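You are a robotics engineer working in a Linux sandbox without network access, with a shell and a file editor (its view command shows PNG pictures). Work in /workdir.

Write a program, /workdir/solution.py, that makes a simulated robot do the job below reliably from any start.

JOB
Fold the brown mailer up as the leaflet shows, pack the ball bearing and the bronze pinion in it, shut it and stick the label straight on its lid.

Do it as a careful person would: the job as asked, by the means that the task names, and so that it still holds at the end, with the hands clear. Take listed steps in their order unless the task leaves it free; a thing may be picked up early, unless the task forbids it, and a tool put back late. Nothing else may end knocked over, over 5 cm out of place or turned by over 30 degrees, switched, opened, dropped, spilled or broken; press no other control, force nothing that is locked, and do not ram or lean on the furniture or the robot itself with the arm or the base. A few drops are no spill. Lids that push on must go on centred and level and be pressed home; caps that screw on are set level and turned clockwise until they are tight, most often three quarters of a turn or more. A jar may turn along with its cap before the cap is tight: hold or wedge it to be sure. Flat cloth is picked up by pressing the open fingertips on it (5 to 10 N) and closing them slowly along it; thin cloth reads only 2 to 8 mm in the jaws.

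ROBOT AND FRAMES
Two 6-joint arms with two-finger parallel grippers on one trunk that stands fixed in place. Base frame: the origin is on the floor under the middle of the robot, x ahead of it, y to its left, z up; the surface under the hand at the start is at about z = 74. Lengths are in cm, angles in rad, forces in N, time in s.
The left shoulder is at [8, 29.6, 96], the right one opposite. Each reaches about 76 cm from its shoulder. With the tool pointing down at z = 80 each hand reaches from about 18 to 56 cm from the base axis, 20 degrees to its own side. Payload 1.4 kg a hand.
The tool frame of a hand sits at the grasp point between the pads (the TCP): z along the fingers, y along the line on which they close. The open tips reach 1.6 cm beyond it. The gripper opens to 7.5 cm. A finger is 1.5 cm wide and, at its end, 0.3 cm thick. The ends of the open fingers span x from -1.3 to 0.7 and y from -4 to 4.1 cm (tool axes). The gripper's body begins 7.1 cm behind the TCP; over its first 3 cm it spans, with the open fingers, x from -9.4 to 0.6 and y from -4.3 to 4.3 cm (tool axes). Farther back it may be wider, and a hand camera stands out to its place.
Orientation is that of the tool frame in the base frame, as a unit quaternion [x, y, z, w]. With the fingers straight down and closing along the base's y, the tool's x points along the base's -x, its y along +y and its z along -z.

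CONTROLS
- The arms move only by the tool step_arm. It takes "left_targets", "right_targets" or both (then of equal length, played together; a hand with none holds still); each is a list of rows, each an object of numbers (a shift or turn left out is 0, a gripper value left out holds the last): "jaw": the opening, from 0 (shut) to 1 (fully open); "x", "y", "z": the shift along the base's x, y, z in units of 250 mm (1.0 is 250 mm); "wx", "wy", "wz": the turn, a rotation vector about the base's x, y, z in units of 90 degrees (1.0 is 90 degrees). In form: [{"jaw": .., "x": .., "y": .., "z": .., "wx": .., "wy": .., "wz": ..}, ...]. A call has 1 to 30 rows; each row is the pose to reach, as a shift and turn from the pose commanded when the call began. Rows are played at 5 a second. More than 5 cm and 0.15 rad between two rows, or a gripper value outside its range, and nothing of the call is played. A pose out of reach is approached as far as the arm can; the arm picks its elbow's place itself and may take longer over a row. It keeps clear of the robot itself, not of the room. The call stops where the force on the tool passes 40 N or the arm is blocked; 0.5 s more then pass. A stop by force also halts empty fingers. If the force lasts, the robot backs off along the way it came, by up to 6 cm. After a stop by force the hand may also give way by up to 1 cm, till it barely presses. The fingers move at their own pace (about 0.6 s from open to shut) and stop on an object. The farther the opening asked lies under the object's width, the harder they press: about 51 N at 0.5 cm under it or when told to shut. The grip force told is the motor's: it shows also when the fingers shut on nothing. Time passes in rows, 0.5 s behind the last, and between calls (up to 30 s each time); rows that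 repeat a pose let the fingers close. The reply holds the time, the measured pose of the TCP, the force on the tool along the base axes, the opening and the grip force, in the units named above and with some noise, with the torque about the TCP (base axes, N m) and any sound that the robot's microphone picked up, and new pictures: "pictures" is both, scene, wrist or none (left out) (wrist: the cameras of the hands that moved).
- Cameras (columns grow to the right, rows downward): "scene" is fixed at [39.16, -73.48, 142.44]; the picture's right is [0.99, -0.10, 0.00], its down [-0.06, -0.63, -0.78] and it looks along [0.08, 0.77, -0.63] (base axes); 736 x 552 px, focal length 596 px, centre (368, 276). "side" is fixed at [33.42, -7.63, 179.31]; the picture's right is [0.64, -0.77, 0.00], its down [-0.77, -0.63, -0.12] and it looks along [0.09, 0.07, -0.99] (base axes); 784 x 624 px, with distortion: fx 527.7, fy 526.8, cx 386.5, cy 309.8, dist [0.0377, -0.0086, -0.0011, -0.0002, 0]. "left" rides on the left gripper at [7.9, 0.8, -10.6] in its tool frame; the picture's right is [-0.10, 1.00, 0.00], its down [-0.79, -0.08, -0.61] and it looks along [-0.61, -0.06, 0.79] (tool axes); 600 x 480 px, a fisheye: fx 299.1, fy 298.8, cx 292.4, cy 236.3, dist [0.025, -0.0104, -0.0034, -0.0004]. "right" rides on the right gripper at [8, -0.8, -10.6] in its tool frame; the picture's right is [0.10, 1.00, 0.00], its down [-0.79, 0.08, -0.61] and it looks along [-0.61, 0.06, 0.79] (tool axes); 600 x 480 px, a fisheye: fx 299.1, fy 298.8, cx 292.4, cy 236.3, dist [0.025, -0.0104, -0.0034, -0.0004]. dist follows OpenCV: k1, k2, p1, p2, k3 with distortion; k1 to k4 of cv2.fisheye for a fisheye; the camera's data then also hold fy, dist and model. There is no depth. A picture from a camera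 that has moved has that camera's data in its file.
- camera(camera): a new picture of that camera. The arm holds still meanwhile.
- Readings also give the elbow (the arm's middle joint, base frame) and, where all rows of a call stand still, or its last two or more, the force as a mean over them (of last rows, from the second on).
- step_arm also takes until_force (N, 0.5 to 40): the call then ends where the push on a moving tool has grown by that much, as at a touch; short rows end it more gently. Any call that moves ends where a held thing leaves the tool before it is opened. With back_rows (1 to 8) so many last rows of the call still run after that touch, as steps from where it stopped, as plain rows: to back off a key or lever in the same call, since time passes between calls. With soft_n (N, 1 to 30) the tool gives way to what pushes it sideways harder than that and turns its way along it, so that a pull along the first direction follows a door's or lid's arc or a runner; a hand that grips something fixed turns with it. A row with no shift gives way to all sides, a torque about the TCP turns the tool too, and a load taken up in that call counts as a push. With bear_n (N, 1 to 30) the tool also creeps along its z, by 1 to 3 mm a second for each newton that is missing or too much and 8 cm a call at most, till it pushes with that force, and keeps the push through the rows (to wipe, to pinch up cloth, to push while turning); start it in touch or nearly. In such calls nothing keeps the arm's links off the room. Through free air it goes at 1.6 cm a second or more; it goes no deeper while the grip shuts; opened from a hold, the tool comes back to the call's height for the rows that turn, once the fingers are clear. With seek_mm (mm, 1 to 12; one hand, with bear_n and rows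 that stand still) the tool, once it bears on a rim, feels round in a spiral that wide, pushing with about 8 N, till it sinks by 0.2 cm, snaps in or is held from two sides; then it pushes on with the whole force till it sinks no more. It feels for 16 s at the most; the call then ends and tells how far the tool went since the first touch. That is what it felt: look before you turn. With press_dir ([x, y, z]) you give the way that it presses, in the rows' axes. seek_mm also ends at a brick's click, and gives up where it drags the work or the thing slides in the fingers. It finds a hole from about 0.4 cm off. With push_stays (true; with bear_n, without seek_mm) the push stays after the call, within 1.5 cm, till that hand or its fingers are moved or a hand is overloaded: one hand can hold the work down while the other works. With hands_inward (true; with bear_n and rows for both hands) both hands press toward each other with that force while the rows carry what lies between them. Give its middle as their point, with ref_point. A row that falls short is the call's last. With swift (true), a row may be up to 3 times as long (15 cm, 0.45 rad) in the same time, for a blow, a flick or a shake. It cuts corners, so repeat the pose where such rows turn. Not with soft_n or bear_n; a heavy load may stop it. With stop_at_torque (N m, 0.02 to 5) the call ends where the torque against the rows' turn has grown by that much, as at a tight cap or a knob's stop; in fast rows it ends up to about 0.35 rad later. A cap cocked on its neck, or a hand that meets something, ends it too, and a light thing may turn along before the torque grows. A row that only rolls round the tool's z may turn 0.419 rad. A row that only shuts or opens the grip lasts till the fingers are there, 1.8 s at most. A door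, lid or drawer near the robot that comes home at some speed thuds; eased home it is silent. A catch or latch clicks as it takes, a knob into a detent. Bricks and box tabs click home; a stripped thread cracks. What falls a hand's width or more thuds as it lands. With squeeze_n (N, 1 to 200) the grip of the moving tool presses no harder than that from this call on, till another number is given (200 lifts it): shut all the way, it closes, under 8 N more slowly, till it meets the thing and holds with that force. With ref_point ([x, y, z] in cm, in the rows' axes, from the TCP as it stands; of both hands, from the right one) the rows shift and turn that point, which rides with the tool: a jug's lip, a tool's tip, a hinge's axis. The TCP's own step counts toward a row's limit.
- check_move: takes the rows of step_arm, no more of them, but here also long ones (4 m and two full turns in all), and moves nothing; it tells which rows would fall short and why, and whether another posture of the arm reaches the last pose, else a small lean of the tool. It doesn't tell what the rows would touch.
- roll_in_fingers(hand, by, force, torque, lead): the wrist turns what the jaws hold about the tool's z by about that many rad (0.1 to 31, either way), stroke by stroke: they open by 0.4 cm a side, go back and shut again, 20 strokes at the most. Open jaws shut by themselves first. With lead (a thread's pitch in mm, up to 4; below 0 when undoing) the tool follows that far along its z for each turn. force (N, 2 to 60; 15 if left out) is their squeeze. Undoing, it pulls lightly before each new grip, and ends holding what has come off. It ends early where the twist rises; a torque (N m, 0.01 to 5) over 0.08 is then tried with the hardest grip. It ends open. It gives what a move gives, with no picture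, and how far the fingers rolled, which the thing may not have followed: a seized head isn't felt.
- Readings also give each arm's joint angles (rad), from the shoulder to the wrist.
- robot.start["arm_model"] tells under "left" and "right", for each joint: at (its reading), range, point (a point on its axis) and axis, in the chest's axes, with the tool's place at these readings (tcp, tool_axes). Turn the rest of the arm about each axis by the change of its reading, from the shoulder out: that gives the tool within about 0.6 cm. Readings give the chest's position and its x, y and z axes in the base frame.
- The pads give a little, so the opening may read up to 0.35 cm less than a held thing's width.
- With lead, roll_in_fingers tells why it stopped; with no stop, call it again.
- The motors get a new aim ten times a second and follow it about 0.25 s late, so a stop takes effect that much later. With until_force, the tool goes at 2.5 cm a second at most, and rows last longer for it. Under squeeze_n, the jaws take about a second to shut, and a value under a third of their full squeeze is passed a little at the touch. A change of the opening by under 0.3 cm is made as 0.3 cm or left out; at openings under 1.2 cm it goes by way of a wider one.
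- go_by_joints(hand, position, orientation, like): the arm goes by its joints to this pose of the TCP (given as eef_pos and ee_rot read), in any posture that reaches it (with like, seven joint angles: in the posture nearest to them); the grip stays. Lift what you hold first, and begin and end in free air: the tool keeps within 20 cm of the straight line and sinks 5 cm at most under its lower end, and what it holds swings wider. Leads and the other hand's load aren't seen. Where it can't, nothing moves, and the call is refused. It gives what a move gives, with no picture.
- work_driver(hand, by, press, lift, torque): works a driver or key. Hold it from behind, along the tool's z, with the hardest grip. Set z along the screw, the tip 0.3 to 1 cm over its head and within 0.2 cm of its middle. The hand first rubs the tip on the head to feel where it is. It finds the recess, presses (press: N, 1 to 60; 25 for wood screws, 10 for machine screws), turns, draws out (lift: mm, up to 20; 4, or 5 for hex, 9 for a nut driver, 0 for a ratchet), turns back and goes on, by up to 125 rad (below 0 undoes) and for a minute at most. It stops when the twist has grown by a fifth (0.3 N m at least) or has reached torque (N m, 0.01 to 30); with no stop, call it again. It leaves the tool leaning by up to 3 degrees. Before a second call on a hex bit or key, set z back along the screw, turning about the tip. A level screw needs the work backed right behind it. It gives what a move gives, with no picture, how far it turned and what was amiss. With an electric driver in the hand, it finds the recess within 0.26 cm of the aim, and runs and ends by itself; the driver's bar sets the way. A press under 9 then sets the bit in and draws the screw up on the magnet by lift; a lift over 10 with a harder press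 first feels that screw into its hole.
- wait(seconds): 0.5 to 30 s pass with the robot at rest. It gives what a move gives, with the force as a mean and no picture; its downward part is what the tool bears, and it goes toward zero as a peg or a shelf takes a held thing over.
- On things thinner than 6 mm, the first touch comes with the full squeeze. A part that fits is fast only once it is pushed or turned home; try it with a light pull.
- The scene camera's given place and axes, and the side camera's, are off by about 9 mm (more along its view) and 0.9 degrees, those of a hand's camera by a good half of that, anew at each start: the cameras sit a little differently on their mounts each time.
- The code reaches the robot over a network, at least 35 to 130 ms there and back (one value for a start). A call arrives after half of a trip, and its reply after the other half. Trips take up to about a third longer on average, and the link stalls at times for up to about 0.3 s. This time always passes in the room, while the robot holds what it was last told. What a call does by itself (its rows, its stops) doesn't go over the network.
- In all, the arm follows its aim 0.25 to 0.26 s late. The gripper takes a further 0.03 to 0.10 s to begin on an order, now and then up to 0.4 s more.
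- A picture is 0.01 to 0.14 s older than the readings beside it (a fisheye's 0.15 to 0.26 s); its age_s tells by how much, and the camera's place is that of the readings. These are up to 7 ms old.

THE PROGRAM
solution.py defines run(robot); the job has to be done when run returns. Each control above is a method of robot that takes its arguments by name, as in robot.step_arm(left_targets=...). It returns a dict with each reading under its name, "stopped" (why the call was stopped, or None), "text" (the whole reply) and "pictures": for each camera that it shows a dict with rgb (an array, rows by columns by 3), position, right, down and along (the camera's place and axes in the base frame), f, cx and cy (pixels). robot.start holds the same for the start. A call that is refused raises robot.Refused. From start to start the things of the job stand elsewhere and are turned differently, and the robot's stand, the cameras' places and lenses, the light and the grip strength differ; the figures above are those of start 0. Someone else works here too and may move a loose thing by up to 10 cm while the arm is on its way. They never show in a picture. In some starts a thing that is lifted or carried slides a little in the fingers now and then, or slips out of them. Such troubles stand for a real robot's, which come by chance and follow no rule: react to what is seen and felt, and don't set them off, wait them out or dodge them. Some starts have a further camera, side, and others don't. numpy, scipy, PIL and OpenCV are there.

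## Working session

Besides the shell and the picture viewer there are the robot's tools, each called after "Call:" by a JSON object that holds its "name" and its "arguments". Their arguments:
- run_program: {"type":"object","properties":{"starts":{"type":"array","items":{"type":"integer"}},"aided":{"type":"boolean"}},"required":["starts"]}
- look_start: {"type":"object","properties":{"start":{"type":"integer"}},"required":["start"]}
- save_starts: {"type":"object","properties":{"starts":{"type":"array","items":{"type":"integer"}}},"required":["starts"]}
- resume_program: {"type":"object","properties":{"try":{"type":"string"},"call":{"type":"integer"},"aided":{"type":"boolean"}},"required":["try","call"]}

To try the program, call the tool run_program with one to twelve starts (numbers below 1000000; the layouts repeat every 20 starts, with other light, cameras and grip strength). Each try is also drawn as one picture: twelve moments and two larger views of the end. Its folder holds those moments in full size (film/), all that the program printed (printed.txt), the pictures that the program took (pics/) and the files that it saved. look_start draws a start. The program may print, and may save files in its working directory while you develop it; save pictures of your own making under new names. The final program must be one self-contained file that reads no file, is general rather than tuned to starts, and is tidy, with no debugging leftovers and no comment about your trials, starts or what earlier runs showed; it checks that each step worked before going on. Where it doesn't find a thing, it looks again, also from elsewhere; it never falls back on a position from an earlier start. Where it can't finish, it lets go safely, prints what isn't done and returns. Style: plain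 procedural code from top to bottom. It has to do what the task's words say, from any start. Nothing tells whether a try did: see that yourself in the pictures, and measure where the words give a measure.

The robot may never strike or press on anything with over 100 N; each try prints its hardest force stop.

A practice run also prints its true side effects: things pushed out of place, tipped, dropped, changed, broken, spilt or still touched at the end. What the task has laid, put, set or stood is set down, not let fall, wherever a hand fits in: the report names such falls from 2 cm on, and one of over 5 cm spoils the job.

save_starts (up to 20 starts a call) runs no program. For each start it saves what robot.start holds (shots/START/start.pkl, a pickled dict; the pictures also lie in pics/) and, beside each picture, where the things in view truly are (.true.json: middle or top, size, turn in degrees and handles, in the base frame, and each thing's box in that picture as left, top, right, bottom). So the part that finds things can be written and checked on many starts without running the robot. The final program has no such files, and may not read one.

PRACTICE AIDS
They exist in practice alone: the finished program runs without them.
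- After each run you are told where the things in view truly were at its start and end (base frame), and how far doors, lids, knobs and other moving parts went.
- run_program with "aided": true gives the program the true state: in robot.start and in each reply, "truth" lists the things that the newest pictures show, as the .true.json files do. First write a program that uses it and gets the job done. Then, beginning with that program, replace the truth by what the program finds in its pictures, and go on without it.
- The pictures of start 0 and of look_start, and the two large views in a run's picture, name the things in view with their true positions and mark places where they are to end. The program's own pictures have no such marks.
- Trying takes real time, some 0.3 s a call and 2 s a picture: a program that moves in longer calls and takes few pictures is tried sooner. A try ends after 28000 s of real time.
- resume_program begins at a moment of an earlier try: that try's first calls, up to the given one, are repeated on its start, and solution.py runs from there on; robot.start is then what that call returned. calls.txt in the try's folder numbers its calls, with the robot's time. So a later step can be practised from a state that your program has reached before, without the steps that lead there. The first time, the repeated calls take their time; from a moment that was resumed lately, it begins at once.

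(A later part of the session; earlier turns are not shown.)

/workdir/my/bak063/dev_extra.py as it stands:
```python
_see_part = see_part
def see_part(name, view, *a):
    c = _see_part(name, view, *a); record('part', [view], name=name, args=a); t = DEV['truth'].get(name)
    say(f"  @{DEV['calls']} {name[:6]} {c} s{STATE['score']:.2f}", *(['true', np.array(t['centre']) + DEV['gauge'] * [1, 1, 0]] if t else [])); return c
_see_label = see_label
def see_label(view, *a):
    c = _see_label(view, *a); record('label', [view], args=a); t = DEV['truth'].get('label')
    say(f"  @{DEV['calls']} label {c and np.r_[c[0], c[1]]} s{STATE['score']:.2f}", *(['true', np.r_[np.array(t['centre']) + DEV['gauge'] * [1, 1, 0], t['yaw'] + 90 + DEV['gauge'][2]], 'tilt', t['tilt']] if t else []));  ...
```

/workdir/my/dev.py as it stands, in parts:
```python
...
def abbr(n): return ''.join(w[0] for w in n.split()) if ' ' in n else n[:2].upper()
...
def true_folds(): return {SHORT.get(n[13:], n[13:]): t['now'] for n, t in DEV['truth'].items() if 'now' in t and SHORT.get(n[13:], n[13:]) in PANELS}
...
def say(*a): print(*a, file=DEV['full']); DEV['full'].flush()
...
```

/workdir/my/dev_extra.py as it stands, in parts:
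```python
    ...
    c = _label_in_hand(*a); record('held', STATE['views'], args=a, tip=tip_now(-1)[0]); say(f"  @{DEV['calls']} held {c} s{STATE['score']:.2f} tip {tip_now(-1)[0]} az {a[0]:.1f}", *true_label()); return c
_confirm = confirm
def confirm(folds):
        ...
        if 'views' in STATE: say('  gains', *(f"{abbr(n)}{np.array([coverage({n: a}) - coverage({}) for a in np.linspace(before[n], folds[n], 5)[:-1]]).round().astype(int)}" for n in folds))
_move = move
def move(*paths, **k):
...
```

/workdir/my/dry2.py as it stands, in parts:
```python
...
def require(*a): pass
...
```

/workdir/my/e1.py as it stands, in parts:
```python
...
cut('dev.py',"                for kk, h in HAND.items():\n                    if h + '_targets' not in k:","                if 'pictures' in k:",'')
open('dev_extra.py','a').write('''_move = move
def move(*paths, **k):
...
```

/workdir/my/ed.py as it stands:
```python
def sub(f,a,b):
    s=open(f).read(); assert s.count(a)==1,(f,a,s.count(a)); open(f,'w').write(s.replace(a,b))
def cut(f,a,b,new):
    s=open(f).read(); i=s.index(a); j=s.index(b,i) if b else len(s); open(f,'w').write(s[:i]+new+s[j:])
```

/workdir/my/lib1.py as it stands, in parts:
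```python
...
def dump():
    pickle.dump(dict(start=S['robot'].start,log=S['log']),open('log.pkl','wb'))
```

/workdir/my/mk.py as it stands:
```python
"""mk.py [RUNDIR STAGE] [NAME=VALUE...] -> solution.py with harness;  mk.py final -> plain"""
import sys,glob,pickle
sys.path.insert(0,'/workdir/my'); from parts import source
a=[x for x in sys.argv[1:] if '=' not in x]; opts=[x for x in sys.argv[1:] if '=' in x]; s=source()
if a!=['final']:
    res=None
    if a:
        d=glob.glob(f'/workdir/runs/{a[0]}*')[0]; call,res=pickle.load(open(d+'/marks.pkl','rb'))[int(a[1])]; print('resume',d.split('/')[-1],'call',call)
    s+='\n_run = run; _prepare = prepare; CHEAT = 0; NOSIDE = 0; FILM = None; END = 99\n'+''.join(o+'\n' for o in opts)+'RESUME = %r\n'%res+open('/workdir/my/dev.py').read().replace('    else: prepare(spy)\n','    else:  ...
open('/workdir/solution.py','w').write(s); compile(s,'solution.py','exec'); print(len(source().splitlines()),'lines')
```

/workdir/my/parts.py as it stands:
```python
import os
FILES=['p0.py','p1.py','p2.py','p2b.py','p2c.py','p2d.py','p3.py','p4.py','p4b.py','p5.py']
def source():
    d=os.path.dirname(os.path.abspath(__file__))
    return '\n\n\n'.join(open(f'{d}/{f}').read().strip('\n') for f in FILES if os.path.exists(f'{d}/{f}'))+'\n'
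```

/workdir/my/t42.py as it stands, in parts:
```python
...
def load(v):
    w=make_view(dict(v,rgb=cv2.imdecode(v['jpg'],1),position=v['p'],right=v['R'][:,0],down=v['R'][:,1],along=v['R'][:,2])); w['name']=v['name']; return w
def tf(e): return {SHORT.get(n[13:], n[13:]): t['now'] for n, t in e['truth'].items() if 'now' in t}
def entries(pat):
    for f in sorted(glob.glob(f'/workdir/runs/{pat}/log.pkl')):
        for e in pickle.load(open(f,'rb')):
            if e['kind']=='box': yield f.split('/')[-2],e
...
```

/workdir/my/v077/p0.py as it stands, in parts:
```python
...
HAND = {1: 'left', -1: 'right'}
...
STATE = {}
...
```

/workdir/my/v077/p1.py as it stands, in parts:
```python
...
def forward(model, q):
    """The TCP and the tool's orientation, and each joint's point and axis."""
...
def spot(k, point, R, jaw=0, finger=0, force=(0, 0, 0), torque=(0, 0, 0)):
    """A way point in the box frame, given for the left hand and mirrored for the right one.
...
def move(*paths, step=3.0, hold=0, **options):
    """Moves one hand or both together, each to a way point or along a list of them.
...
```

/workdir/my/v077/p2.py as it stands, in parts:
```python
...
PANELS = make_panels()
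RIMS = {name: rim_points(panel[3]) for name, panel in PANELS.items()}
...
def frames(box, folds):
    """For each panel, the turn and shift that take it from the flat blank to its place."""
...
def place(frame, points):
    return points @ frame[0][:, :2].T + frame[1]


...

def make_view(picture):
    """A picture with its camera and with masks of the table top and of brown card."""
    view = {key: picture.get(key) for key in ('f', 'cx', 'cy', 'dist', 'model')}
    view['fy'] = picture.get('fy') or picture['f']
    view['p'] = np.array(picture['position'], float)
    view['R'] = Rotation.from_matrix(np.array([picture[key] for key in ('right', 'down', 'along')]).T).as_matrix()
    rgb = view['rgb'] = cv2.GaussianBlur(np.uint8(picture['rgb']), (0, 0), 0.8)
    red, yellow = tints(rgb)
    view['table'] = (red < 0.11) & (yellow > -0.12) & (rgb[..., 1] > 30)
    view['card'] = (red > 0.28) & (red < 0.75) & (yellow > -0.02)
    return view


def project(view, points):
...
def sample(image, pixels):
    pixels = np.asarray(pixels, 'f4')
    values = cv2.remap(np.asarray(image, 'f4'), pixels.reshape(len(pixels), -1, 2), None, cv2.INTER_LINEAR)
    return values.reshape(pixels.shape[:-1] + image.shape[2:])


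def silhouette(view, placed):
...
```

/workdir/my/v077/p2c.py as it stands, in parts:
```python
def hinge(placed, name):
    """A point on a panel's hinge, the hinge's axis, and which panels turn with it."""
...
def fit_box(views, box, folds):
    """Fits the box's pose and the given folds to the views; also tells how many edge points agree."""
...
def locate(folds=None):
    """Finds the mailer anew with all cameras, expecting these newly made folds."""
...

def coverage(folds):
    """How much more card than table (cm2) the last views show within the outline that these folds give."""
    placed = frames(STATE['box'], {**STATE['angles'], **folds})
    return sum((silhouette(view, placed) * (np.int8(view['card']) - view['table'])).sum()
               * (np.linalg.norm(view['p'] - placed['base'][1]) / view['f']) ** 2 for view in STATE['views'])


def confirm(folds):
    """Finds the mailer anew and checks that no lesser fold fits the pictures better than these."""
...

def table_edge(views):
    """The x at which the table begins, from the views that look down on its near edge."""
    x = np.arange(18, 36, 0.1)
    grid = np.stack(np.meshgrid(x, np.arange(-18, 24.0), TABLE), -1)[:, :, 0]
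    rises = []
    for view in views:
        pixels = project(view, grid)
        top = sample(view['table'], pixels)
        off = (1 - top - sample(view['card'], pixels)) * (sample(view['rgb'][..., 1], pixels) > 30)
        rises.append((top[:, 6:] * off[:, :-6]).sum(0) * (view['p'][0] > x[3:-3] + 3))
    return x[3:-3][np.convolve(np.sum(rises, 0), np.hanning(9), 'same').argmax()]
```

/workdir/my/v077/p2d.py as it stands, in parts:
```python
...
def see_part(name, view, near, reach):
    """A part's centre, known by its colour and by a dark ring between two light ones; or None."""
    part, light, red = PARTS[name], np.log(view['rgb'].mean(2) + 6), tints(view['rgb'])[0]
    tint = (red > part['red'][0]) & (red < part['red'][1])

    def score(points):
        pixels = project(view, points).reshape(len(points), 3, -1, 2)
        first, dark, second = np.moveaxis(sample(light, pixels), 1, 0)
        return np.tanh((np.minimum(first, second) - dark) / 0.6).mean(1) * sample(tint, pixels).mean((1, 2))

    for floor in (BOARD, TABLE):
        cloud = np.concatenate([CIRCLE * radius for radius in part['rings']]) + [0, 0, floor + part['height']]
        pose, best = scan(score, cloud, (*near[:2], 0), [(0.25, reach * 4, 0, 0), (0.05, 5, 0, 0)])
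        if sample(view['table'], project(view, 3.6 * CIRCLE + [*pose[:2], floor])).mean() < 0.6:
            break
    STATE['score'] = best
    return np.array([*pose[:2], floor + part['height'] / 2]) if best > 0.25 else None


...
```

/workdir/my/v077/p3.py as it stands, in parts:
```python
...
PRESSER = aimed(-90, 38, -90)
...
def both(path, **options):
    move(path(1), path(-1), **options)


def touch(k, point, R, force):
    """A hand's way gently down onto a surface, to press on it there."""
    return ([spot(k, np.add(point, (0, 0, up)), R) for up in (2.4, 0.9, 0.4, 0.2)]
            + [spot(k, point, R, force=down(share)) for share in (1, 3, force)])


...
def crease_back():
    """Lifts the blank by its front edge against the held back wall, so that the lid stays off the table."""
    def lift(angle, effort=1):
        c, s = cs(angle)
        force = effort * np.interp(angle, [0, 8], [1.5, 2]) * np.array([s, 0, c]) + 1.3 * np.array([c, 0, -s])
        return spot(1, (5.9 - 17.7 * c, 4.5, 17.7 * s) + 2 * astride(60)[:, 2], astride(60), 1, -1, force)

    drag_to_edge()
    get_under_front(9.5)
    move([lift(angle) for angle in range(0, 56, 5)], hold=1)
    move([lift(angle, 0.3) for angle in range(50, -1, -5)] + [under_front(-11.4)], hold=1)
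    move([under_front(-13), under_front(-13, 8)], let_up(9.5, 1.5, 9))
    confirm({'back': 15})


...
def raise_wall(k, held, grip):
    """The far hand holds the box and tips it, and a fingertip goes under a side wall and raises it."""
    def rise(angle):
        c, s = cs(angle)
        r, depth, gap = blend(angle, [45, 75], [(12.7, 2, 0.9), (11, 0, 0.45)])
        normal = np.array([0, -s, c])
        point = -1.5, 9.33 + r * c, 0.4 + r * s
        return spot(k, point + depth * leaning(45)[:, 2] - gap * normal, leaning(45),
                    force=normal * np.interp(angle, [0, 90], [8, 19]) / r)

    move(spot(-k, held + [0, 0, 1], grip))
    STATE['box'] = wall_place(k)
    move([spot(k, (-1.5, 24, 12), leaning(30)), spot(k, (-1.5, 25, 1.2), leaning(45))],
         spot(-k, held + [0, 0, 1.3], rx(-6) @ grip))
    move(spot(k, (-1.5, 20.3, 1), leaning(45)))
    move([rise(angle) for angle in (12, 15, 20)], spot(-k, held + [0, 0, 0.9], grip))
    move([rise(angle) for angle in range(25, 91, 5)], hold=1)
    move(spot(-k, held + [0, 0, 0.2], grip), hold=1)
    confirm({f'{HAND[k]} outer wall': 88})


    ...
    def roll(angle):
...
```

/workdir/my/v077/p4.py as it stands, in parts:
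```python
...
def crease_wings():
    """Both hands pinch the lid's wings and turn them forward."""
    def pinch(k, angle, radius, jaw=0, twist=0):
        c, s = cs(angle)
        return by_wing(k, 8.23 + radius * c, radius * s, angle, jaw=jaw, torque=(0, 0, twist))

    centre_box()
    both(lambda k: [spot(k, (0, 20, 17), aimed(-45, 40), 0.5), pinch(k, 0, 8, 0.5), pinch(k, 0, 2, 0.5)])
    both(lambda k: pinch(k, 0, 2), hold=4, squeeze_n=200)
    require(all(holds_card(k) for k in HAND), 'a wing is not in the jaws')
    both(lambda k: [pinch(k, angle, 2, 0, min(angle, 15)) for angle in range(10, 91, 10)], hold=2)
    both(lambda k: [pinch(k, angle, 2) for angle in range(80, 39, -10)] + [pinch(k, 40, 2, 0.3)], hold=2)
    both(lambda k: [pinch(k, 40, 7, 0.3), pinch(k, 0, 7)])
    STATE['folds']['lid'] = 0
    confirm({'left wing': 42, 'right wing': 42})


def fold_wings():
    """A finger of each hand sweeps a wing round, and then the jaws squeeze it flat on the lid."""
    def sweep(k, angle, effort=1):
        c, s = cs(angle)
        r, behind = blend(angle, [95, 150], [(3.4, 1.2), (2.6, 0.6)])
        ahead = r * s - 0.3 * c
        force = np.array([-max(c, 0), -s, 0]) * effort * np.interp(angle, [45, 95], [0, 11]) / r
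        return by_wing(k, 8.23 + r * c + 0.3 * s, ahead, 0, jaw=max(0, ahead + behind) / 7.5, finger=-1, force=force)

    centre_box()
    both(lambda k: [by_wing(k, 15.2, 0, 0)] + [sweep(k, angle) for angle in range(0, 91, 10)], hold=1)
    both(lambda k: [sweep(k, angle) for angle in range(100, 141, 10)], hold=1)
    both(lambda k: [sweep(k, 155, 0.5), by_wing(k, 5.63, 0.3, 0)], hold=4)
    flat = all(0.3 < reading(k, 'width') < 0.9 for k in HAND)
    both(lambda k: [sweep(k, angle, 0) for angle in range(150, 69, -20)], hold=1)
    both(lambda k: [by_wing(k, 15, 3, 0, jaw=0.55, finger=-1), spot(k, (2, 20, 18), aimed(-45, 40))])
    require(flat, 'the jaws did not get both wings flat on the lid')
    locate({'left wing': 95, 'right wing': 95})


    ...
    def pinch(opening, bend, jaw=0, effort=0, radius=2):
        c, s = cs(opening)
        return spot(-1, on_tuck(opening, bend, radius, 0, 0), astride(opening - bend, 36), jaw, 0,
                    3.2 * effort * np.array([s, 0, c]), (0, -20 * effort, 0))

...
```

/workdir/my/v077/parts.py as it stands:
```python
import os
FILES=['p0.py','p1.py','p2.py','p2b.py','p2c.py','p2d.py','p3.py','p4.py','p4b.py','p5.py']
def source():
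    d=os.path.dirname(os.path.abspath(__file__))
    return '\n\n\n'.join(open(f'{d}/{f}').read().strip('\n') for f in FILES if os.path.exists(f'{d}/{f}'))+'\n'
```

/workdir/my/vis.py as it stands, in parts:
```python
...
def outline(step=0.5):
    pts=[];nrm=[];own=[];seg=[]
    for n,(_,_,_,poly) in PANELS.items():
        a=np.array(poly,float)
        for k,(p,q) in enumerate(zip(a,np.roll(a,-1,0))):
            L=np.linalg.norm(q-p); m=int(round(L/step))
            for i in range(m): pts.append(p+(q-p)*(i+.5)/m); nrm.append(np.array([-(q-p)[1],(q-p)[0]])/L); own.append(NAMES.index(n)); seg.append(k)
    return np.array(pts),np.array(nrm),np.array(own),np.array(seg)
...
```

```bash
cd /workdir/my && grep -v ^sf ../runs/078_start27/full.txt | sed 's/ z\[[^]]*\]//g; s/  */ /g' | cut -c1-200
```

```text
== 13 fold the wings @ 354
355 l F[4 2 0] w0.0 g40 r F[-4 1 -1] w0.0 g39 ltip[ 6.3 15.2 12.4] rtip[ 6.1 -15.3 12.2] [41.3 3.7 0.8] t0 rfe=90 FR=89 row=90 lfe=90 rwt=90 riw=89 low=90 rbe=90 BA=90 lwt=86 liw=94 lbe=90 lw=41 LI=1 
356 l F[2 0 0] w0.42 g0 r F[-2 0 0] w0.42 g0 ltip[ 6.3 13 12 ] rtip[ 6.4 -13.1 12.2] [41.3 3.7 0.8] t0 
357 l F[ 2 0 -1] w0.8 g0 r F[-1 -1 0] w0.8 g0 ltip[ 6.7 11.6 12.1] rtip[ 6.9 -11.6 12.3] [41.3 3.7 0.8] t0 
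358 l F[2 1 0] w1.48 g0 r F[ 3 0 -1] w1.48 g0 ltip[ 6.5 11.4 12.2] rtip[ 6.5 -11.6 12 ] [41.3 3.7 0.8] t0 
359 l F[3 1 1] w2.09 g0 r F[4 0 0] w2.09 g0 ltip[ 6.2 11.4 12.3] rtip[ 6.1 -11.5 12.2] [41.3 3.7 0.8] t0 
360 l F[2 1 0] w2.58 g0 r F[ 3 -1 -1] w2.58 g0 ltip[ 5.9 11.2 12.2] rtip[ 5.9 -11.4 12.1] [41.3 3.7 0.8] t0 
361 l F[3 1 1] w3.19 g0 r F[2 0 0] w3.19 g0 ltip[ 5.7 10.9 12.4] rtip[ 5.6 -11 12.2] [41.3 3.7 0.8] t0 
362 l F[ 4 2 -1] w3.61 g0 r F[ 5 0 -1] w3.61 g0 ltip[ 5.5 10.6 12.4] rtip[ 5.4 -10.8 12.1] [41.3 3.7 0.8] t0 lw=48 rw=49
363 l F[ 2 2 -1] w3.99 g0 r F[ 3 -1 -1] w3.99 g0 ltip[ 5.3 10.2 12.4] rtip[ 5.1 -10.2 12.2] [41.3 3.7 0.8] t0 lw=56 LI=4 rw=58
364 l F[3 3 0] w4.29 g0 r F[ 4 -1 -1] w4.29 g0 ltip[ 5.2 9.6 12.4] rtip[ 5 -9.6 12.3] [41.3 3.7 0.8] t0 lw=66 LI=5 rw=68
365 l F[2 2 0] w4.6 g0 r F[ 2 -3 0] w4.6 g0 ltip[ 5.1 8.4 12.5] rtip[ 4.8 -8.3 12.4] [41.3 3.7 0.8] t0 lw=92 LI=0 rw=95
366 l F[0 1 0] w4.6 g0 r F[-1 -3 0] w4.6 g0 ltip[ 4.5 7.4 12.4] rtip[ 4.5 -7.5 12.5] [41.3 3.7 0.8] t0 lw=106 LI=-3 rw=105
367 l F[1 2 0] w4.1 g0 r F[-4 -2 0] w4.1 g0 ltip[ 4.7 6.9 12.5] rtip[ 4.6 -7.1 12.7] [41.3 3.7 0.8] t0 lw=113 rw=112
368 l F[-1 2 0] w3.72 g1 r F[-4 -2 1] w3.72 g1 ltip[ 4.7 6.5 12.5] rtip[ 4.6 -6.4 12.5] [41.3 3.7 0.8] t0 lw=120 rw=122
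369 l F[-3 2 1] w2.66 g1 r F[-3 -2 1] w2.74 g0 ltip[ 5.3 6 12.6] rtip[ 5.1 -6 12.6] [41.3 3.7 0.8] t0 lw=138 rw=136
370 l F[-3 2 1] w1.98 g0 r F[-3 -2 1] w1.98 g1 ltip[ 5.8 5.8 12.5] rtip[ 5.2 -5.9 12.6] [41.4 3.7 1.8] t0 lw=154 LI=-0 rw=148
371 l F[-2 2 1] w0.53 g51 r F[-4 -3 2] w0.57 g33 ltip[ 5.8 5.7 12.5] rtip[ 5.6 -6 12.5] [41.4 3.7 1.8] t0 lw=172 LI=1 rw=172
372 l F[-3 3 3] w0.53 g51 r F[-3 -4 1] w0.57 g34 ltip[ 5.8 5.7 12.5] rtip[ 5.6 -6 12.5] [41.4 3.7 1.8] t0 
373 l F[-2 4 1] w0.53 g50 r F[-4 -3 1] w0.57 g33 ltip[ 5.8 5.7 12.5] rtip[ 5.6 -6 12.5] [41.4 3.7 1.8] t0 
374 l F[2 0 0] w2.13 g0 r F[3 1 1] w2.17 g1 ltip[ 5.5 6.1 12.4] rtip[ 5.4 -6.4 12.2] [41.5 3.7 1.8] t0 lw=145 LI=-2 rw=144
375 l F[4 0 0] w3.23 g0 r F[ 2 1 -1] w3.19 g0 ltip[ 5 6.8 12.1] rtip[ 4.8 -7 11.9] [41.5 3.7 1.8] t0 lw=121 rw=124
376 l F[ 3 0 -1] w4.14 g0 r F[2 1 0] w4.18 g0 ltip[ 4.9 7.5 12.2] rtip[ 4.6 -7.6 12.2] [41.5 3.7 1.8] t0 lw=106 rw=107
377 l F[-4 -1 -1] w4.26 g0 r F[0 0 0] w4.29 g0 ltip[ 5.2 9.7 12.5] rtip[ 4.4 -9.9 12 ] [41.5 3.7 1.8] t0 lw=96 rw=96
378 l F[-5 -2 0] w4.26 g0 r F[-2 0 -2] w4.29 g0 ltip[ 5.2 12.2 12.3] rtip[ 4.5 -12.4 12.2] [41.5 3.7 1.8] t0 
379 l F[-3 -1 -1] w4.26 g0 r F[2 0 0] w4.29 g0 ltip[ 5.2 14.9 12.4] rtip[ 4.7 -15.1 12.6] [41.5 3.7 1.8] t0 
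380 l F[4 1 0] w3.65 g0 r F[4 0 1] w3.57 g0 ltip[ 4.9 15.5 13 ] rtip[ 4.1 -15.7 13 ] [41.5 3.7 1.8] t0 
381 l F[2 1 0] w3.15 g0 r F[1 0 0] w3.08 g0 ltip[ 4.4 16.2 13.7] rtip[ 3.6 -16.3 13.7] [41.5 3.7 1.8] t0 
382 l F[3 1 0] w2.55 g0 r F[ 2 -1 0] w2.58 g0 ltip[ 4.1 16.8 14.6] rtip[ 3.2 -16.8 14.3] [41.5 3.7 1.8] t0 
383 l F[3 0 1] w2.05 g0 r F[2 0 0] w2.09 g0 ltip[ 3.6 17.3 15.3] rtip[ 2.8 -17.4 15.1] [41.5 3.7 1.8] t0 
384 l F[2 0 0] w1.56 g0 r F[2 0 0] w1.6 g0 ltip[ 3.3 17.9 15.9] rtip[ 2.5 -18.1 15.8] [41.5 3.7 1.8] t0 
385 l F[3 0 0] w0.0 g37 r F[ 1 -1 0] w0.0 g39 ltip[ 2.1 19.9 17.9] rtip[ 1.2 -20 18 ] [41.5 3.7 1.8] t0 
 @389 box [41.5 3.6 1.1] moved [ 0.3 -0. 0.5] n606 ERR [ 0. -0.1 -0.6] [41.5 3.7 1.8] t0 | liw:89/94
END [41.5 3.7 1.8] t0 
```

```bash
cd /workdir/my && for a in 100 110 120; do sed "s/for angle in range(10, 91, 10)\], hold=2/for angle in range(10, $a + 1, 10)], hold=2/" v077/p4.py > p4.py; echo $a; for c in 2 11; do python3 dry2.py 18 "usecal($c); ARMS_GAP=5" | grep '^12'; done; done; cp v077/p4.py p4.py
```

```text
100
12 crease the wings arms 0.3 204 j5 w {'left': 1.0, 'right': 0.3}
12 crease the wings arms 0.3 204 j5 w {'left': 1.0, 'right': 0.3}
110
12 crease the wings arms 0.1 204 j5 motor {'left': 1.0, 'right': 0.3}
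12 crease the wings arms 0.2 204 j5 motor {'left': 1.0, 'right': 0.3}
120
12 crease the wings arms 0.1 205 w j5 {'left': 1.0, 'right': 0.3}
12 crease the wings arms 0.1 205 motor j5 {'left': 1.0, 'right': 0.3}
```

```bash
cd /workdir/my && cat > e2.py <<'EOF'
from ed import *
import sys,shutil
shutil.copy('v077/p4.py','p4.py'); a=int(sys.argv[1])
cut('p4.py','''    both(lambda k: [pinch(k, angle, 2, 0, min(angle, 15))''','''    STATE['folds']['lid'] = 0''',f'''    both(lambda k: [pinch(k, angle, 2, 0, min(angle, 15)) for angle in range(10, 51, 10)])
    for k in HAND:
        move([pinch(k, angle, 2, 0, 15) for angle in range(55, {a+1}, 10)], hold=2)
        move([pinch(k, angle, 2) for angle in range({a-10}, 54, -10)])
    both(lambda k: pinch(k, 55, 2, 0.3), hold=2)
    both(lambda k: [pinch(k, 55, 7, 0.3), pinch(k, 0, 7)])
''')
sub('p4.py',"confirm({'left wing': 42, 'right wing': 42})","confirm({'left wing': 55, 'right wing': 55})")
sub('p4.py','''and turn them forward."""''','''and turn them forward, the last stretch one after the other."""''')
EOF
for a in 105 115 125; do python3 e2.py $a; echo $a; for c in 2 11; do python3 dry2.py 18 "usecal($c); ARMS_GAP=8" | grep '^12'; done; done
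```

```text
105
115
12 crease the wings arms 4.9 207 plate j5 {'left': 1.0, 'right': 0.3}
12 crease the wings arms 4.9 207 plate j5 {'left': 1.0, 'right': 0.3}
125
12 crease the wings arms 0.3 207 plate w {'left': 1.0, 'right': 0.3}
12 crease the wings arms 0.3 207 plate w {'left': 1.0, 'right': 0.3}
```

```bash
cd /workdir/my && python3 e2.py 115 && sed -i 's/\[(3.4, 1.2), (2.6, 0.6)\]/[(3.7, 1.2), (2.6, 0.6)]/; s/np.interp(angle, \[45, 95\], \[0, 11\])/np.interp(angle, [50, 75], [0, 11])/' p4.py && cat > t43.py <<'EOF'
from t42 import *
NAMES={1:['back'],2:['front'],3:['back'],4:['left back ear','left front ear'],5:['right back ear','right front ear'],6:['left outer wall'],8:['right outer wall'],12:['left wing','right wing'],13:['left wing','right wing'],14:['tuck'],15:['lid']}
def rim_score(views, box, folds, name):
    placed = frames(box, folds); out=[]
    rim=RIMS[name]; parent,point,axis,_=PANELS[name]
    free=np.abs(np.cross(np.c_[(rim+np.roll(rim,-1,0))/2,0*rim[:,0]]-point,axis)[:,2])>1
    a,b=place(placed[name],rim)[free],place(placed[name],np.roll(rim,-1,0))[free]
    for view in views:
        pa,pb=project(view,a),project(view,b); al=pb-pa; L=np.linalg.norm(al,axis=1); n=al[:,::-1]*[1,-1]/np.maximum(L,1e-9)[:,None]
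        scale=view['f']/np.linalg.norm(view['p']-a.mean(0))
        off=np.arange(-3,3.1,1)*max(1,0.12*scale)
        line=sample(view['light'],((pa+pb)/2)[:,None]+off[:,None]*n[:,None])
        d=line[:,2:]-line[:,:-2]
        d=(d[:-2]+d[1:-1]+d[2:])/3
        w=np.minimum(1,L/(0.5*scale))[1:-1]
        out.append((np.tanh(np.abs(d).max(1)/0.15)*w).sum()/max(w.sum(),1e-9))
    return np.array(out)
if __name__=='__main__':
  stages=eval(sys.argv[2]); data=[]
  for run,e in entries(sys.argv[1]):
    if e['stage'] not in stages or not all(n in e['folds'] for n in NAMES[e['stage']]): continue
    views=[load(v) for v in e['views']]
    for v in views: v['light']=np.log(np.float32(v['rgb']).mean(2)+6)
    box,angles,m=fit_box(views,e['box'],e['folds']); T=tf(e)
    for n in NAMES[e['stage']]:
        A=np.arange(-40,115,3.); S=np.array([rim_score(views,box,{**angles,n:a},n) for a in A]); s=S.mean(1); b=A[s.argmax()]
        print(run,e['stage'],n,'true',round(T.get(n,-99)),'fit',round(angles[n]),'edge',b,'%.2f second %.2f'%(s.max(),s[abs(A-b)>15].max()),A[S.argmax(0)], 'BAD'*int(abs(b-T.get(n,-99))>8))
EOF
python3 t43.py '076_start1[028]' '(4,5)'; python3 t43.py '074_start0' '(4,5)'
```

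```text
076_start10 4 left back ear true 87 fit 86 edge 89.0 0.72 second 0.54 [-40.  -1.  86. -19.] 
076_start10 4 left front ear true 87 fit 89 edge 80.0 0.73 second 0.61 [ 68.  89.  86. -40.] 
076_start10 5 right back ear true 86 fit 87 edge 86.0 0.88 second 0.56 [ 80.  -1. -19.  89.] 
076_start10 5 right front ear true 88 fit 88 edge 86.0 0.87 second 0.67 [ -4.  89. -22.  86.] 
076_start12 4 left back ear true 86 fit 86 edge 83.0 0.76 second 0.65 [ 56.  86. -19.] 
076_start12 4 left front ear true 86 fit 87 edge 86.0 0.85 second 0.82 [ 2. 86. 86.] 
076_start12 5 right back ear true 85 fit 86 edge 86.0 0.88 second 0.63 [86. 83. 86.] 
076_start12 5 right front ear true 88 fit 88 edge 89.0 0.90 second 0.59 [ 89. -37.  86.] 
076_start18 4 left back ear true 66 fit 86 edge 65.0 0.81 second 0.53 [ 62.  98.  65. -22.] 
076_start18 4 left front ear true 92 fit 90 edge 92.0 0.93 second 0.71 [95. 92. 92. 98.] 
076_start18 5 right back ear true 91 fit 93 edge 95.0 0.84 second 0.53 [ -4.  98. -25.  92.] 
076_start18 5 right front ear true 62 fit 81 edge 62.0 0.80 second 0.49 [59. 62. 71. 59.] 
074_start0 4 left back ear true 91 fit 88 edge 95.0 0.94 second 0.74 [ 92.  89. -16.] 
074_start0 4 left front ear true 87 fit 87 edge 89.0 0.77 second 0.67 [  5.  86. -31.] 
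074_start0 5 right back ear true 1 fit 87 edge 2.0 0.81 second 0.45 [-4. 44.  2.] 
074_start0 5 right front ear true 88 fit 89 edge 92.0 0.92 second 0.74 [ 89. -22.  89.] 
074_start0 5 right back ear true 1 fit 2 edge -1.0 0.74 second 0.43 [-1.  5. -1.] 
074_start0 5 right front ear true 88 fit 87 edge 89.0 0.82 second 0.68 [23.  5. 80.] 
074_start0 5 right back ear true 2 fit 87 edge 2.0 0.81 second 0.44 [-1. 38.  2.] 
074_start0 5 right front ear true 87 fit 88 edge 86.0 0.92 second 0.76 [ 86. -25.  86.] 
074_start0 5 right back ear true 2 fit 2 edge -1.0 0.74 second 0.43 [47.  5. -1.] 
074_start0 5 right front ear true 87 fit 87 edge 92.0 0.84 second 0.67 [20.  2. 86.] 
074_start0 5 right back ear true 2 fit 87 edge 2.0 0.81 second 0.45 [-4. 38.  2.] 
074_start0 5 right front ear true 88 fit 88 edge 89.0 0.93 second 0.76 [ 89. -25.  86.] 
074_start0 5 right back ear true 2 fit 1 edge -1.0 0.74 second 0.45 [47.  5. -1.] 
074_start0 5 right front ear true 88 fit 87 edge 92.0 0.83 second 0.69 [20.  2. 86.] 
```

```bash
cd /workdir/my && cat > t44.py <<'EOF'
from t43 import *
data=[]
for run,e in entries(sys.argv[1]):
    if e['stage'] not in NAMES or not all(n in e['folds'] for n in NAMES[e['stage']]): continue
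    views=[load(v) for v in e['views']]
    for v in views: v['light']=np.log(np.float32(v['rgb']).mean(2)+6)
    box,angles,m=fit_box(views,e['box'],e['folds']); T=tf(e); STATE.update(box=box,angles=angles,views=views)
    for n in NAMES[e['stage']]:
        A=np.arange(-39,115,3.); S=np.array([rim_score(views,box,{**angles,n:a},n) for a in A])
        data.append(dict(run=run,stage=e['stage'],n=n,true=T.get(n,-99),want=e['folds'][n],S=S,names=[v['name'] for v in views],C=np.array([coverage({n:a}) for a in A[::3]])))
pickle.dump(data,open(sys.argv[2],'wb'))
EOF
nproc; (python3 t44.py '07[46]_*' rs1.pkl & python3 t44.py '077_*' rs2.pkl; wait); cat > t45.py <<'EOF'
import pickle,numpy as np,collections
np.set_printoptions(precision=2,suppress=True,linewidth=220)
D=pickle.load(open('rs1.pkl','rb'))+pickle.load(open('rs2.pkl','rb')); A=np.arange(-39,115,3.)
G=collections.defaultdict(list)
for d in D:
    s=d['S'][:,[i for i,n in enumerate(d['names']) if n!='side']].mean(1); s2=d['S'].mean(1)
    near=abs(A-d['want'])<=9; far=(A<d['want']-(18 if d['stage']>1 else 10))&(A>(-40 if 'ear' in d['n'] else -10))
    if not far.any(): continue
    G[d['stage'],d['n'],'ok' if abs(d['true']-d['want'])<13 or d['stage']==3 else 'BAD'].append((s[near].max()-s[far].max(),s2[near].max()-s2[far].max(),s2[near].max()))
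for k in sorted(G):
    v=np.array(G[k]); print(k,len(v),'noside',np.sort(v[:,0])[[0,min(1,len(v)-1),len(v)//2,-1]],'all',np.sort(v[:,1])[[0,len(v)//2,-1]],'level',np.sort(v[:,2])[[0,len(v)//2,-1]])
EOF
python3 t45.py
```

```text
2
(1, 'back', 'ok') 22 noside [-0.03 -0.03 -0.01  0.17] all [-0.03 -0.01  0.17] level [0.35 0.41 0.46]
(2, 'front', 'ok') 22 noside [-0.15 -0.13  0.06  0.19] all [-0.15  0.06  0.27] level [0.48 0.66 0.89]
(3, 'back', 'ok') 22 noside [-0.09 -0.07  0.08  0.23] all [-0.07  0.08  0.27] level [0.36 0.45 0.61]
(4, 'left back ear', 'BAD') 1 noside [-0.32 -0.32 -0.32 -0.32] all [-0.26 -0.26 -0.26] level [0.54 0.54 0.54]
(4, 'left back ear', 'ok') 21 noside [0.   0.08 0.24 0.33] all [0.   0.27 0.36] level [0.65 0.87 0.95]
(4, 'left front ear', 'ok') 22 noside [-0.13 -0.09  0.16  0.34] all [-0.13  0.16  0.34] level [0.64 0.83 0.96]
(5, 'right back ear', 'BAD') 3 noside [-0.43 -0.43 -0.43 -0.42] all [-0.43 -0.43 -0.42] level [0.38 0.38 0.39]
(5, 'right back ear', 'ok') 24 noside [0.21 0.27 0.33 0.37] all [0.27 0.33 0.42] level [0.73 0.89 0.97]
(5, 'right front ear', 'BAD') 1 noside [-0.41 -0.41 -0.41 -0.41] all [-0.39 -0.39 -0.39] level [0.41 0.41 0.41]
(5, 'right front ear', 'ok') 26 noside [0.09 0.12 0.23 0.36] all [0.12 0.22 0.33] level [0.78 0.87 0.93]
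(6, 'left outer wall', 'BAD') 10 noside [-0.1  -0.05  0.02  0.09] all [-0.07  0.03  0.13] level [0.47 0.56 0.66]
(6, 'left outer wall', 'ok') 21 noside [-0.    0.01  0.06  0.14] all [0.01 0.08 0.16] level [0.48 0.61 0.71]
(8, 'right outer wall', 'ok') 20 noside [0.04 0.04 0.19 0.25] all [0.05 0.2  0.33] level [0.56 0.68 0.75]
(12, 'left wing', 'ok') 20 noside [-0.33 -0.26 -0.14 -0.  ] all [-0.26 -0.07  0.18] level [0.39 0.55 0.73]
(12, 'right wing', 'ok') 20 noside [-0.3  -0.26 -0.12  0.06] all [-0.3  -0.04  0.19] level [0.5  0.62 0.73]
(13, 'left wing', 'BAD') 1 noside [-0.11 -0.11 -0.11 -0.11] all [-0.11 -0.11 -0.11] level [0.4 0.4 0.4]
(13, 'left wing', 'ok') 24 noside [0.02 0.03 0.13 0.47] all [0.03 0.17 0.51] level [0.59 0.77 0.88]
(13, 'right wing', 'BAD') 1 noside [0.07 0.07 0.07 0.07] all [0.07 0.07 0.07] level [0.39 0.39 0.39]
(13, 'right wing', 'ok') 24 noside [-0.08 -0.07  0.11  0.46] all [-0.07  0.12  0.49] level [0.62 0.74 0.88]
(14, 'tuck', 'ok') 20 noside [0.4  0.42 0.61 0.68] all [0.4  0.6  0.68] level [0.86 0.98 0.99]
(15, 'lid', 'ok') 20 noside [0.34 0.35 0.47 0.51] all [0.33 0.43 0.53] level [0.74 0.91 0.95]
```

```bash
cd /workdir/my && cat > t45.py <<'EOF'
import pickle,numpy as np,collections
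np.set_printoptions(precision=2,suppress=True,linewidth=220)
D=pickle.load(open('rs1.pkl','rb'))+pickle.load(open('rs2.pkl','rb')); A=np.arange(-39,115,3.)
G=collections.defaultdict(list)
for d in D:
    near=abs(A-d['want'])<=9; far=(A<d['want']-(18 if d['stage']>1 else 10))&(A>(-40 if 'ear' in d['n'] else 35 if d['stage']==13 else -3))
    C=np.interp(A,A[::3],d['C'])/125; S=d['S']
    own=[i for i,n in enumerate(d['names']) if n in d['n']] or [-2,-1]
    V=[C,S.mean(1)+C,(S**3).mean(1)**(1/3)+C,S[:,own].mean(1)+C]
    G[d['stage'],d['n'],'ok' if abs(d['true']-d['want'])<13 or d['stage']==3 else 'BAD'].append([s[near].max()-s[far].max() for s in V])
for k in sorted(G):
    v=np.array(G[k]); print(*k,len(v),*[np.sort(v[:,i])[[0,len(v)//2,-1]] for i in range(4)])
EOF
python3 t45.py
```

```text
Traceback (most recent call last):
  File "/workdir/my/t45.py", line 10, in <module>
    G[d['stage'],d['n'],'ok' if abs(d['true']-d['want'])<13 or d['stage']==3 else 'BAD'].append([s[near].max()-s[far].max() for s in V])
                                                                                                               ~~~~~~~~~~^^
ValueError: zero-size array to reduction operation maximum which has no identity
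```

```bash
cd /workdir/my && sed -i 's/^    C=np.interp/    if not far.any(): continue\n    C=np.interp/' t45.py && python3 t45.py
```

```text
1 back ok 22 [-0.3  -0.15  1.17] [-0.32 -0.17  1.27] [-0.32 -0.17  1.23] [-0.32 -0.16  1.37]
2 front ok 22 [0.7  1.06 1.41] [0.66 1.19 1.62] [0.63 1.17 1.59] [0.57 1.1  1.49]
3 back ok 22 [3.17 4.53 5.95] [3.2  4.59 6.14] [3.04 4.52 6.14] [3.35 4.71 6.17]
4 left back ear BAD 1 [-0.01 -0.01 -0.01] [-0.27 -0.27 -0.27] [-0.25 -0.25 -0.25] [-0.69 -0.69 -0.69]
4 left back ear ok 21 [-0.   -0.    0.01] [-0.    0.28  0.47] [0.06 0.27 0.39] [0.37 0.41 0.44]
4 left front ear ok 22 [0.   0.01 0.02] [-0.06  0.22  0.39] [0.03 0.23 0.38] [0.15 0.22 0.31]
5 right back ear BAD 3 [-0.31 -0.3  -0.3 ] [-0.73 -0.72 -0.71] [-0.73 -0.73 -0.72] [-0.88 -0.87 -0.86]
5 right back ear ok 24 [0.   0.01 0.1 ] [0.28 0.37 0.43] [0.28 0.36 0.4 ] [0.37 0.43 0.49]
5 right front ear BAD 1 [-0.01 -0.01 -0.01] [-0.41 -0.41 -0.41] [-0.39 -0.39 -0.39] [-0.69 -0.69 -0.69]
5 right front ear ok 26 [0.   0.01 0.02] [0.17 0.35 0.44] [0.11 0.33 0.43] [0.26 0.36 0.44]
6 left outer wall BAD 10 [-3.35  0.22  0.9 ] [-3.29  0.18  0.86] [-3.32  0.2   0.86] [-3.33  0.16  0.72]
6 left outer wall ok 21 [0.11 0.31 0.9 ] [0.2  0.36 0.9 ] [0.2  0.35 0.89] [0.25 0.38 0.84]
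8 right outer wall ok 20 [0.12 0.3  0.47] [0.24 0.5  0.76] [0.25 0.5  0.77] [0.25 0.47 0.69]
12 left wing ok 20 [0.16 0.24 0.33] [0.17 0.37 0.64] [0.27 0.48 0.67] [0.44 0.67 0.81]
12 right wing ok 20 [0.17 0.24 0.34] [-0.04  0.33  0.64] [0.06 0.31 0.55] [0.16 0.35 0.57]
13 left wing ok 20 [-0.01  0.01  0.04] [0.05 0.18 0.33] [0.03 0.11 0.26] [-0.04  0.22  0.39]
13 right wing ok 20 [-0.    0.01  0.06] [0.   0.13 0.27] [-0.    0.12  0.23] [0.01 0.23 0.37]
14 tuck ok 20 [-0.    0.05  0.07] [0.46 0.65 0.73] [0.32 0.56 0.69] [0.58 0.67 0.73]
15 lid ok 20 [0.23 0.41 0.56] [0.66 0.84 1.03] [0.67 0.84 0.98] [0.69 0.93 1.12]
```

```bash
cd /workdir/my && cat > e3.py <<'EOF'
from ed import *
cut('p2c.py','def coverage(folds):','def table_edge','''def coverage(view, placed):
    """How much more card than table (cm2) a view shows within the mailer's outline."""
    pixels = (silhouette(view, placed) * (np.int8(view['card']) - view['table'])).sum()
    return pixels * (np.linalg.norm(view['p'] - placed['base'][1]) / view['f']) ** 2


def rim_contrast(view, placed, name):
    """The share of a panel's free rim along which a view shows an edge."""
    origin, axis, _ = hinge(placed, name)
    rim = place(placed[name], RIMS[name])
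    free = np.linalg.norm(np.cross(rim - origin, axis), axis=1) > 1
    a, b = project(view, rim[free]), project(view, np.roll(rim, -1, 0)[free])
    normals = (b - a)[:, ::-1] * [1, -1] / (np.linalg.norm(b - a, axis=1)[:, None] + 1e-9)
    offsets = np.arange(-3, 4)[:, None] * max(1, 0.12 * view['f'] / np.linalg.norm(view['p'] - rim.mean(0)))
    line = sample(view['light'], (a + b)[:, None] / 2 + offsets * normals[:, None])
    return np.tanh(np.abs(cv2.blur(line[:, 2:] - line[:, :-2], (1, 3))).max(1) / 0.15).mean()


def seen_fold(name, before, wanted):
    """The angle of a fold that the last views bear out best; the wanted one has the benefit of the doubt."""
    def likeness(angle):
        placed = frames(STATE['box'], {**STATE['angles'], name: angle})
        return (sum(coverage(view, placed) for view in views) / 125 + 0.2 * (angle > wanted - 13)
                + np.mean([rim_contrast(view, placed, name) for view in close]))

    views = STATE['views']
    close = [dict(view, light=lightness(view)) for view in [v for v in views if v['name'] in name] or views[-2:]]
    return max(np.arange(wanted + 9, before - 3, -3), key=likeness)


def confirm(folds):
    """Finds the mailer anew and checks that these folds were made and stayed."""
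    before = {name: min(STATE['folds'].get(name, 0), wanted - 15) for name, wanted in folds.items()}
    locate(folds)
    seen = {name: seen_fold(name, before[name], wanted) for name, wanted in folds.items()}
    short = {name: angle for name, angle in seen.items() if angle < folds[name] - 13}
    STATE['folds'].update(short)
    require(not short, f"the {' and the '.join(short)} did not stay folded")


''')
sub('p2.py','def make_view(picture):','''def lightness(view):
    return np.log(np.float32(view['rgb']).mean(2) + 6)


def make_view(picture):''')
sub('p2d.py',"np.log(view['rgb'].mean(2) + 6)","lightness(view)")
sub('p3.py',"    confirm({'back': 15})","    move([spot(-1, (1.3, 1.5, 6), PRESSER)] + touch(-1, (1.3, 1.5, 0.1), PRESSER, 6), hold=1)\n    confirm({'back': 15})")
sub('p3.py',"outer wall': 88})","outer wall': 85})")
sub('p4.py',"    locate({'left wing': 95","    confirm({'left wing': 95")
cut('dev_extra.py','_confirm = confirm','_move = move','''_seen_fold = seen_fold
def seen_fold(name, *a):
    s = _seen_fold(name, *a); say(f"  seen {abbr(name)} {s:.0f} want {a[1]} true {true_folds().get(name, -99):.0f}"); return s
''')
EOF
python3 e3.py; python3 dry2.py 18 "usecal(2)"; python3 - <<'EOF'
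import pickle,glob,numpy as np
np.set_printoptions(precision=1,suppress=True)
for f in sorted(glob.glob('/workdir/runs/07[1-7]_*/log.pkl')):
    L=pickle.load(open(f,'rb')); last={}
    out=[]
    for e in L:
        for n in ('ball bearing','bronze pinion','parts board','label feeder','label','brown mailer'):
            t=e['truth'].get(n)
            if not t: continue
            c=np.array(t['centre'])
            if n in last and np.linalg.norm(c-last[n])>0.8 and not (n=='brown mailer' and e['stage'] in(1,6,8,9,16)) and not (n in('ball bearing','bronze pinion','label') and abs(c[1])<15): out.append((e['stage'],n,c-last[n]))
            last[n]=c
    print(f.split('/')[-2],*[f'{a} {b} {c}' for a,b,c in out])
EOF
```

```text
1 crease the back wall right table -6.5 58 plate
2 fold the front wall right table -3.9 65 plate
9 fold the right wall right table -0.6 165 plate
16 peel the label right feeder 0.6 241 fm row 0 [ 42.4 -36.   82.9] [ 49.4 -33.   77.7]
calls 263
072_start3
074_start0 2 brown mailer [-0.2  0.  -1.5]
074_start14 3 brown mailer [-0.3  0.  -1.7]
074_start15 3 brown mailer [-0.3  0.  -1.7]
074_start19 2 brown mailer [0.3 0.  1.6] 3 brown mailer [-0.3  0.1 -1.6]
074_start23 2 brown mailer [0.3 0.  1.8] 3 brown mailer [-0.3  0.  -1.7] 7 brown mailer [ 0.1  0.8 -0.2]
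074_start8 3 brown mailer [-0.3  0.  -1.7]
075_start0
076_start0 3 brown mailer [-0.3  0.  -1.6]
076_start10 3 brown mailer [-0.3  0.  -1.6] 7 brown mailer [1.  0.3 0. ]
076_start12 3 brown mailer [-0.3  0.  -1.6] 15 brown mailer [0.8 0.  0. ]
076_start17 2 brown mailer [0.3 0.  1.7] 3 brown mailer [-0.3  0.  -1.6] 13 brown mailer [0.1 0.9 0. ]
076_start18 3 brown mailer [-0.2  0.1 -1.6] 4 brown mailer [ 1.1  0.1 -0.1]
076_start41 3 brown mailer [-0.3  0.1 -1.6]
076_start6 2 brown mailer [0.3 0.1 1.6] 3 brown mailer [-0.3  0.  -1.6]
076_start9 3 brown mailer [-0.3  0.  -1.6]
077_start0
077_start18 3 brown mailer [-0.3  0.  -1.6]
077_start24 2 brown mailer [0.2 0.1 1.7] 3 brown mailer [-0.2  0.  -1.6]
077_start25 3 brown mailer [-0.3  0.  -1.6]
077_start27 3 brown mailer [-0.4  0.  -1.7] 13 brown mailer [-2.7 -0.1  0. ] 13 brown mailer [1.8 0.  0. ] 13 brown mailer [-2.6  0.1  0. ] 13 brown mailer [ 3.2 -0.3  0. ]
077_start3 3 brown mailer [-0.3  0.  -1.6]
077_start33 3 brown mailer [-0.3  0.  -1.6]
077_start36 3 brown mailer [-0.2  0.  -1.6]
```

```bash
cd /workdir/my && python3 mk.py NOSIDE=2
```

```text
1400 lines
```

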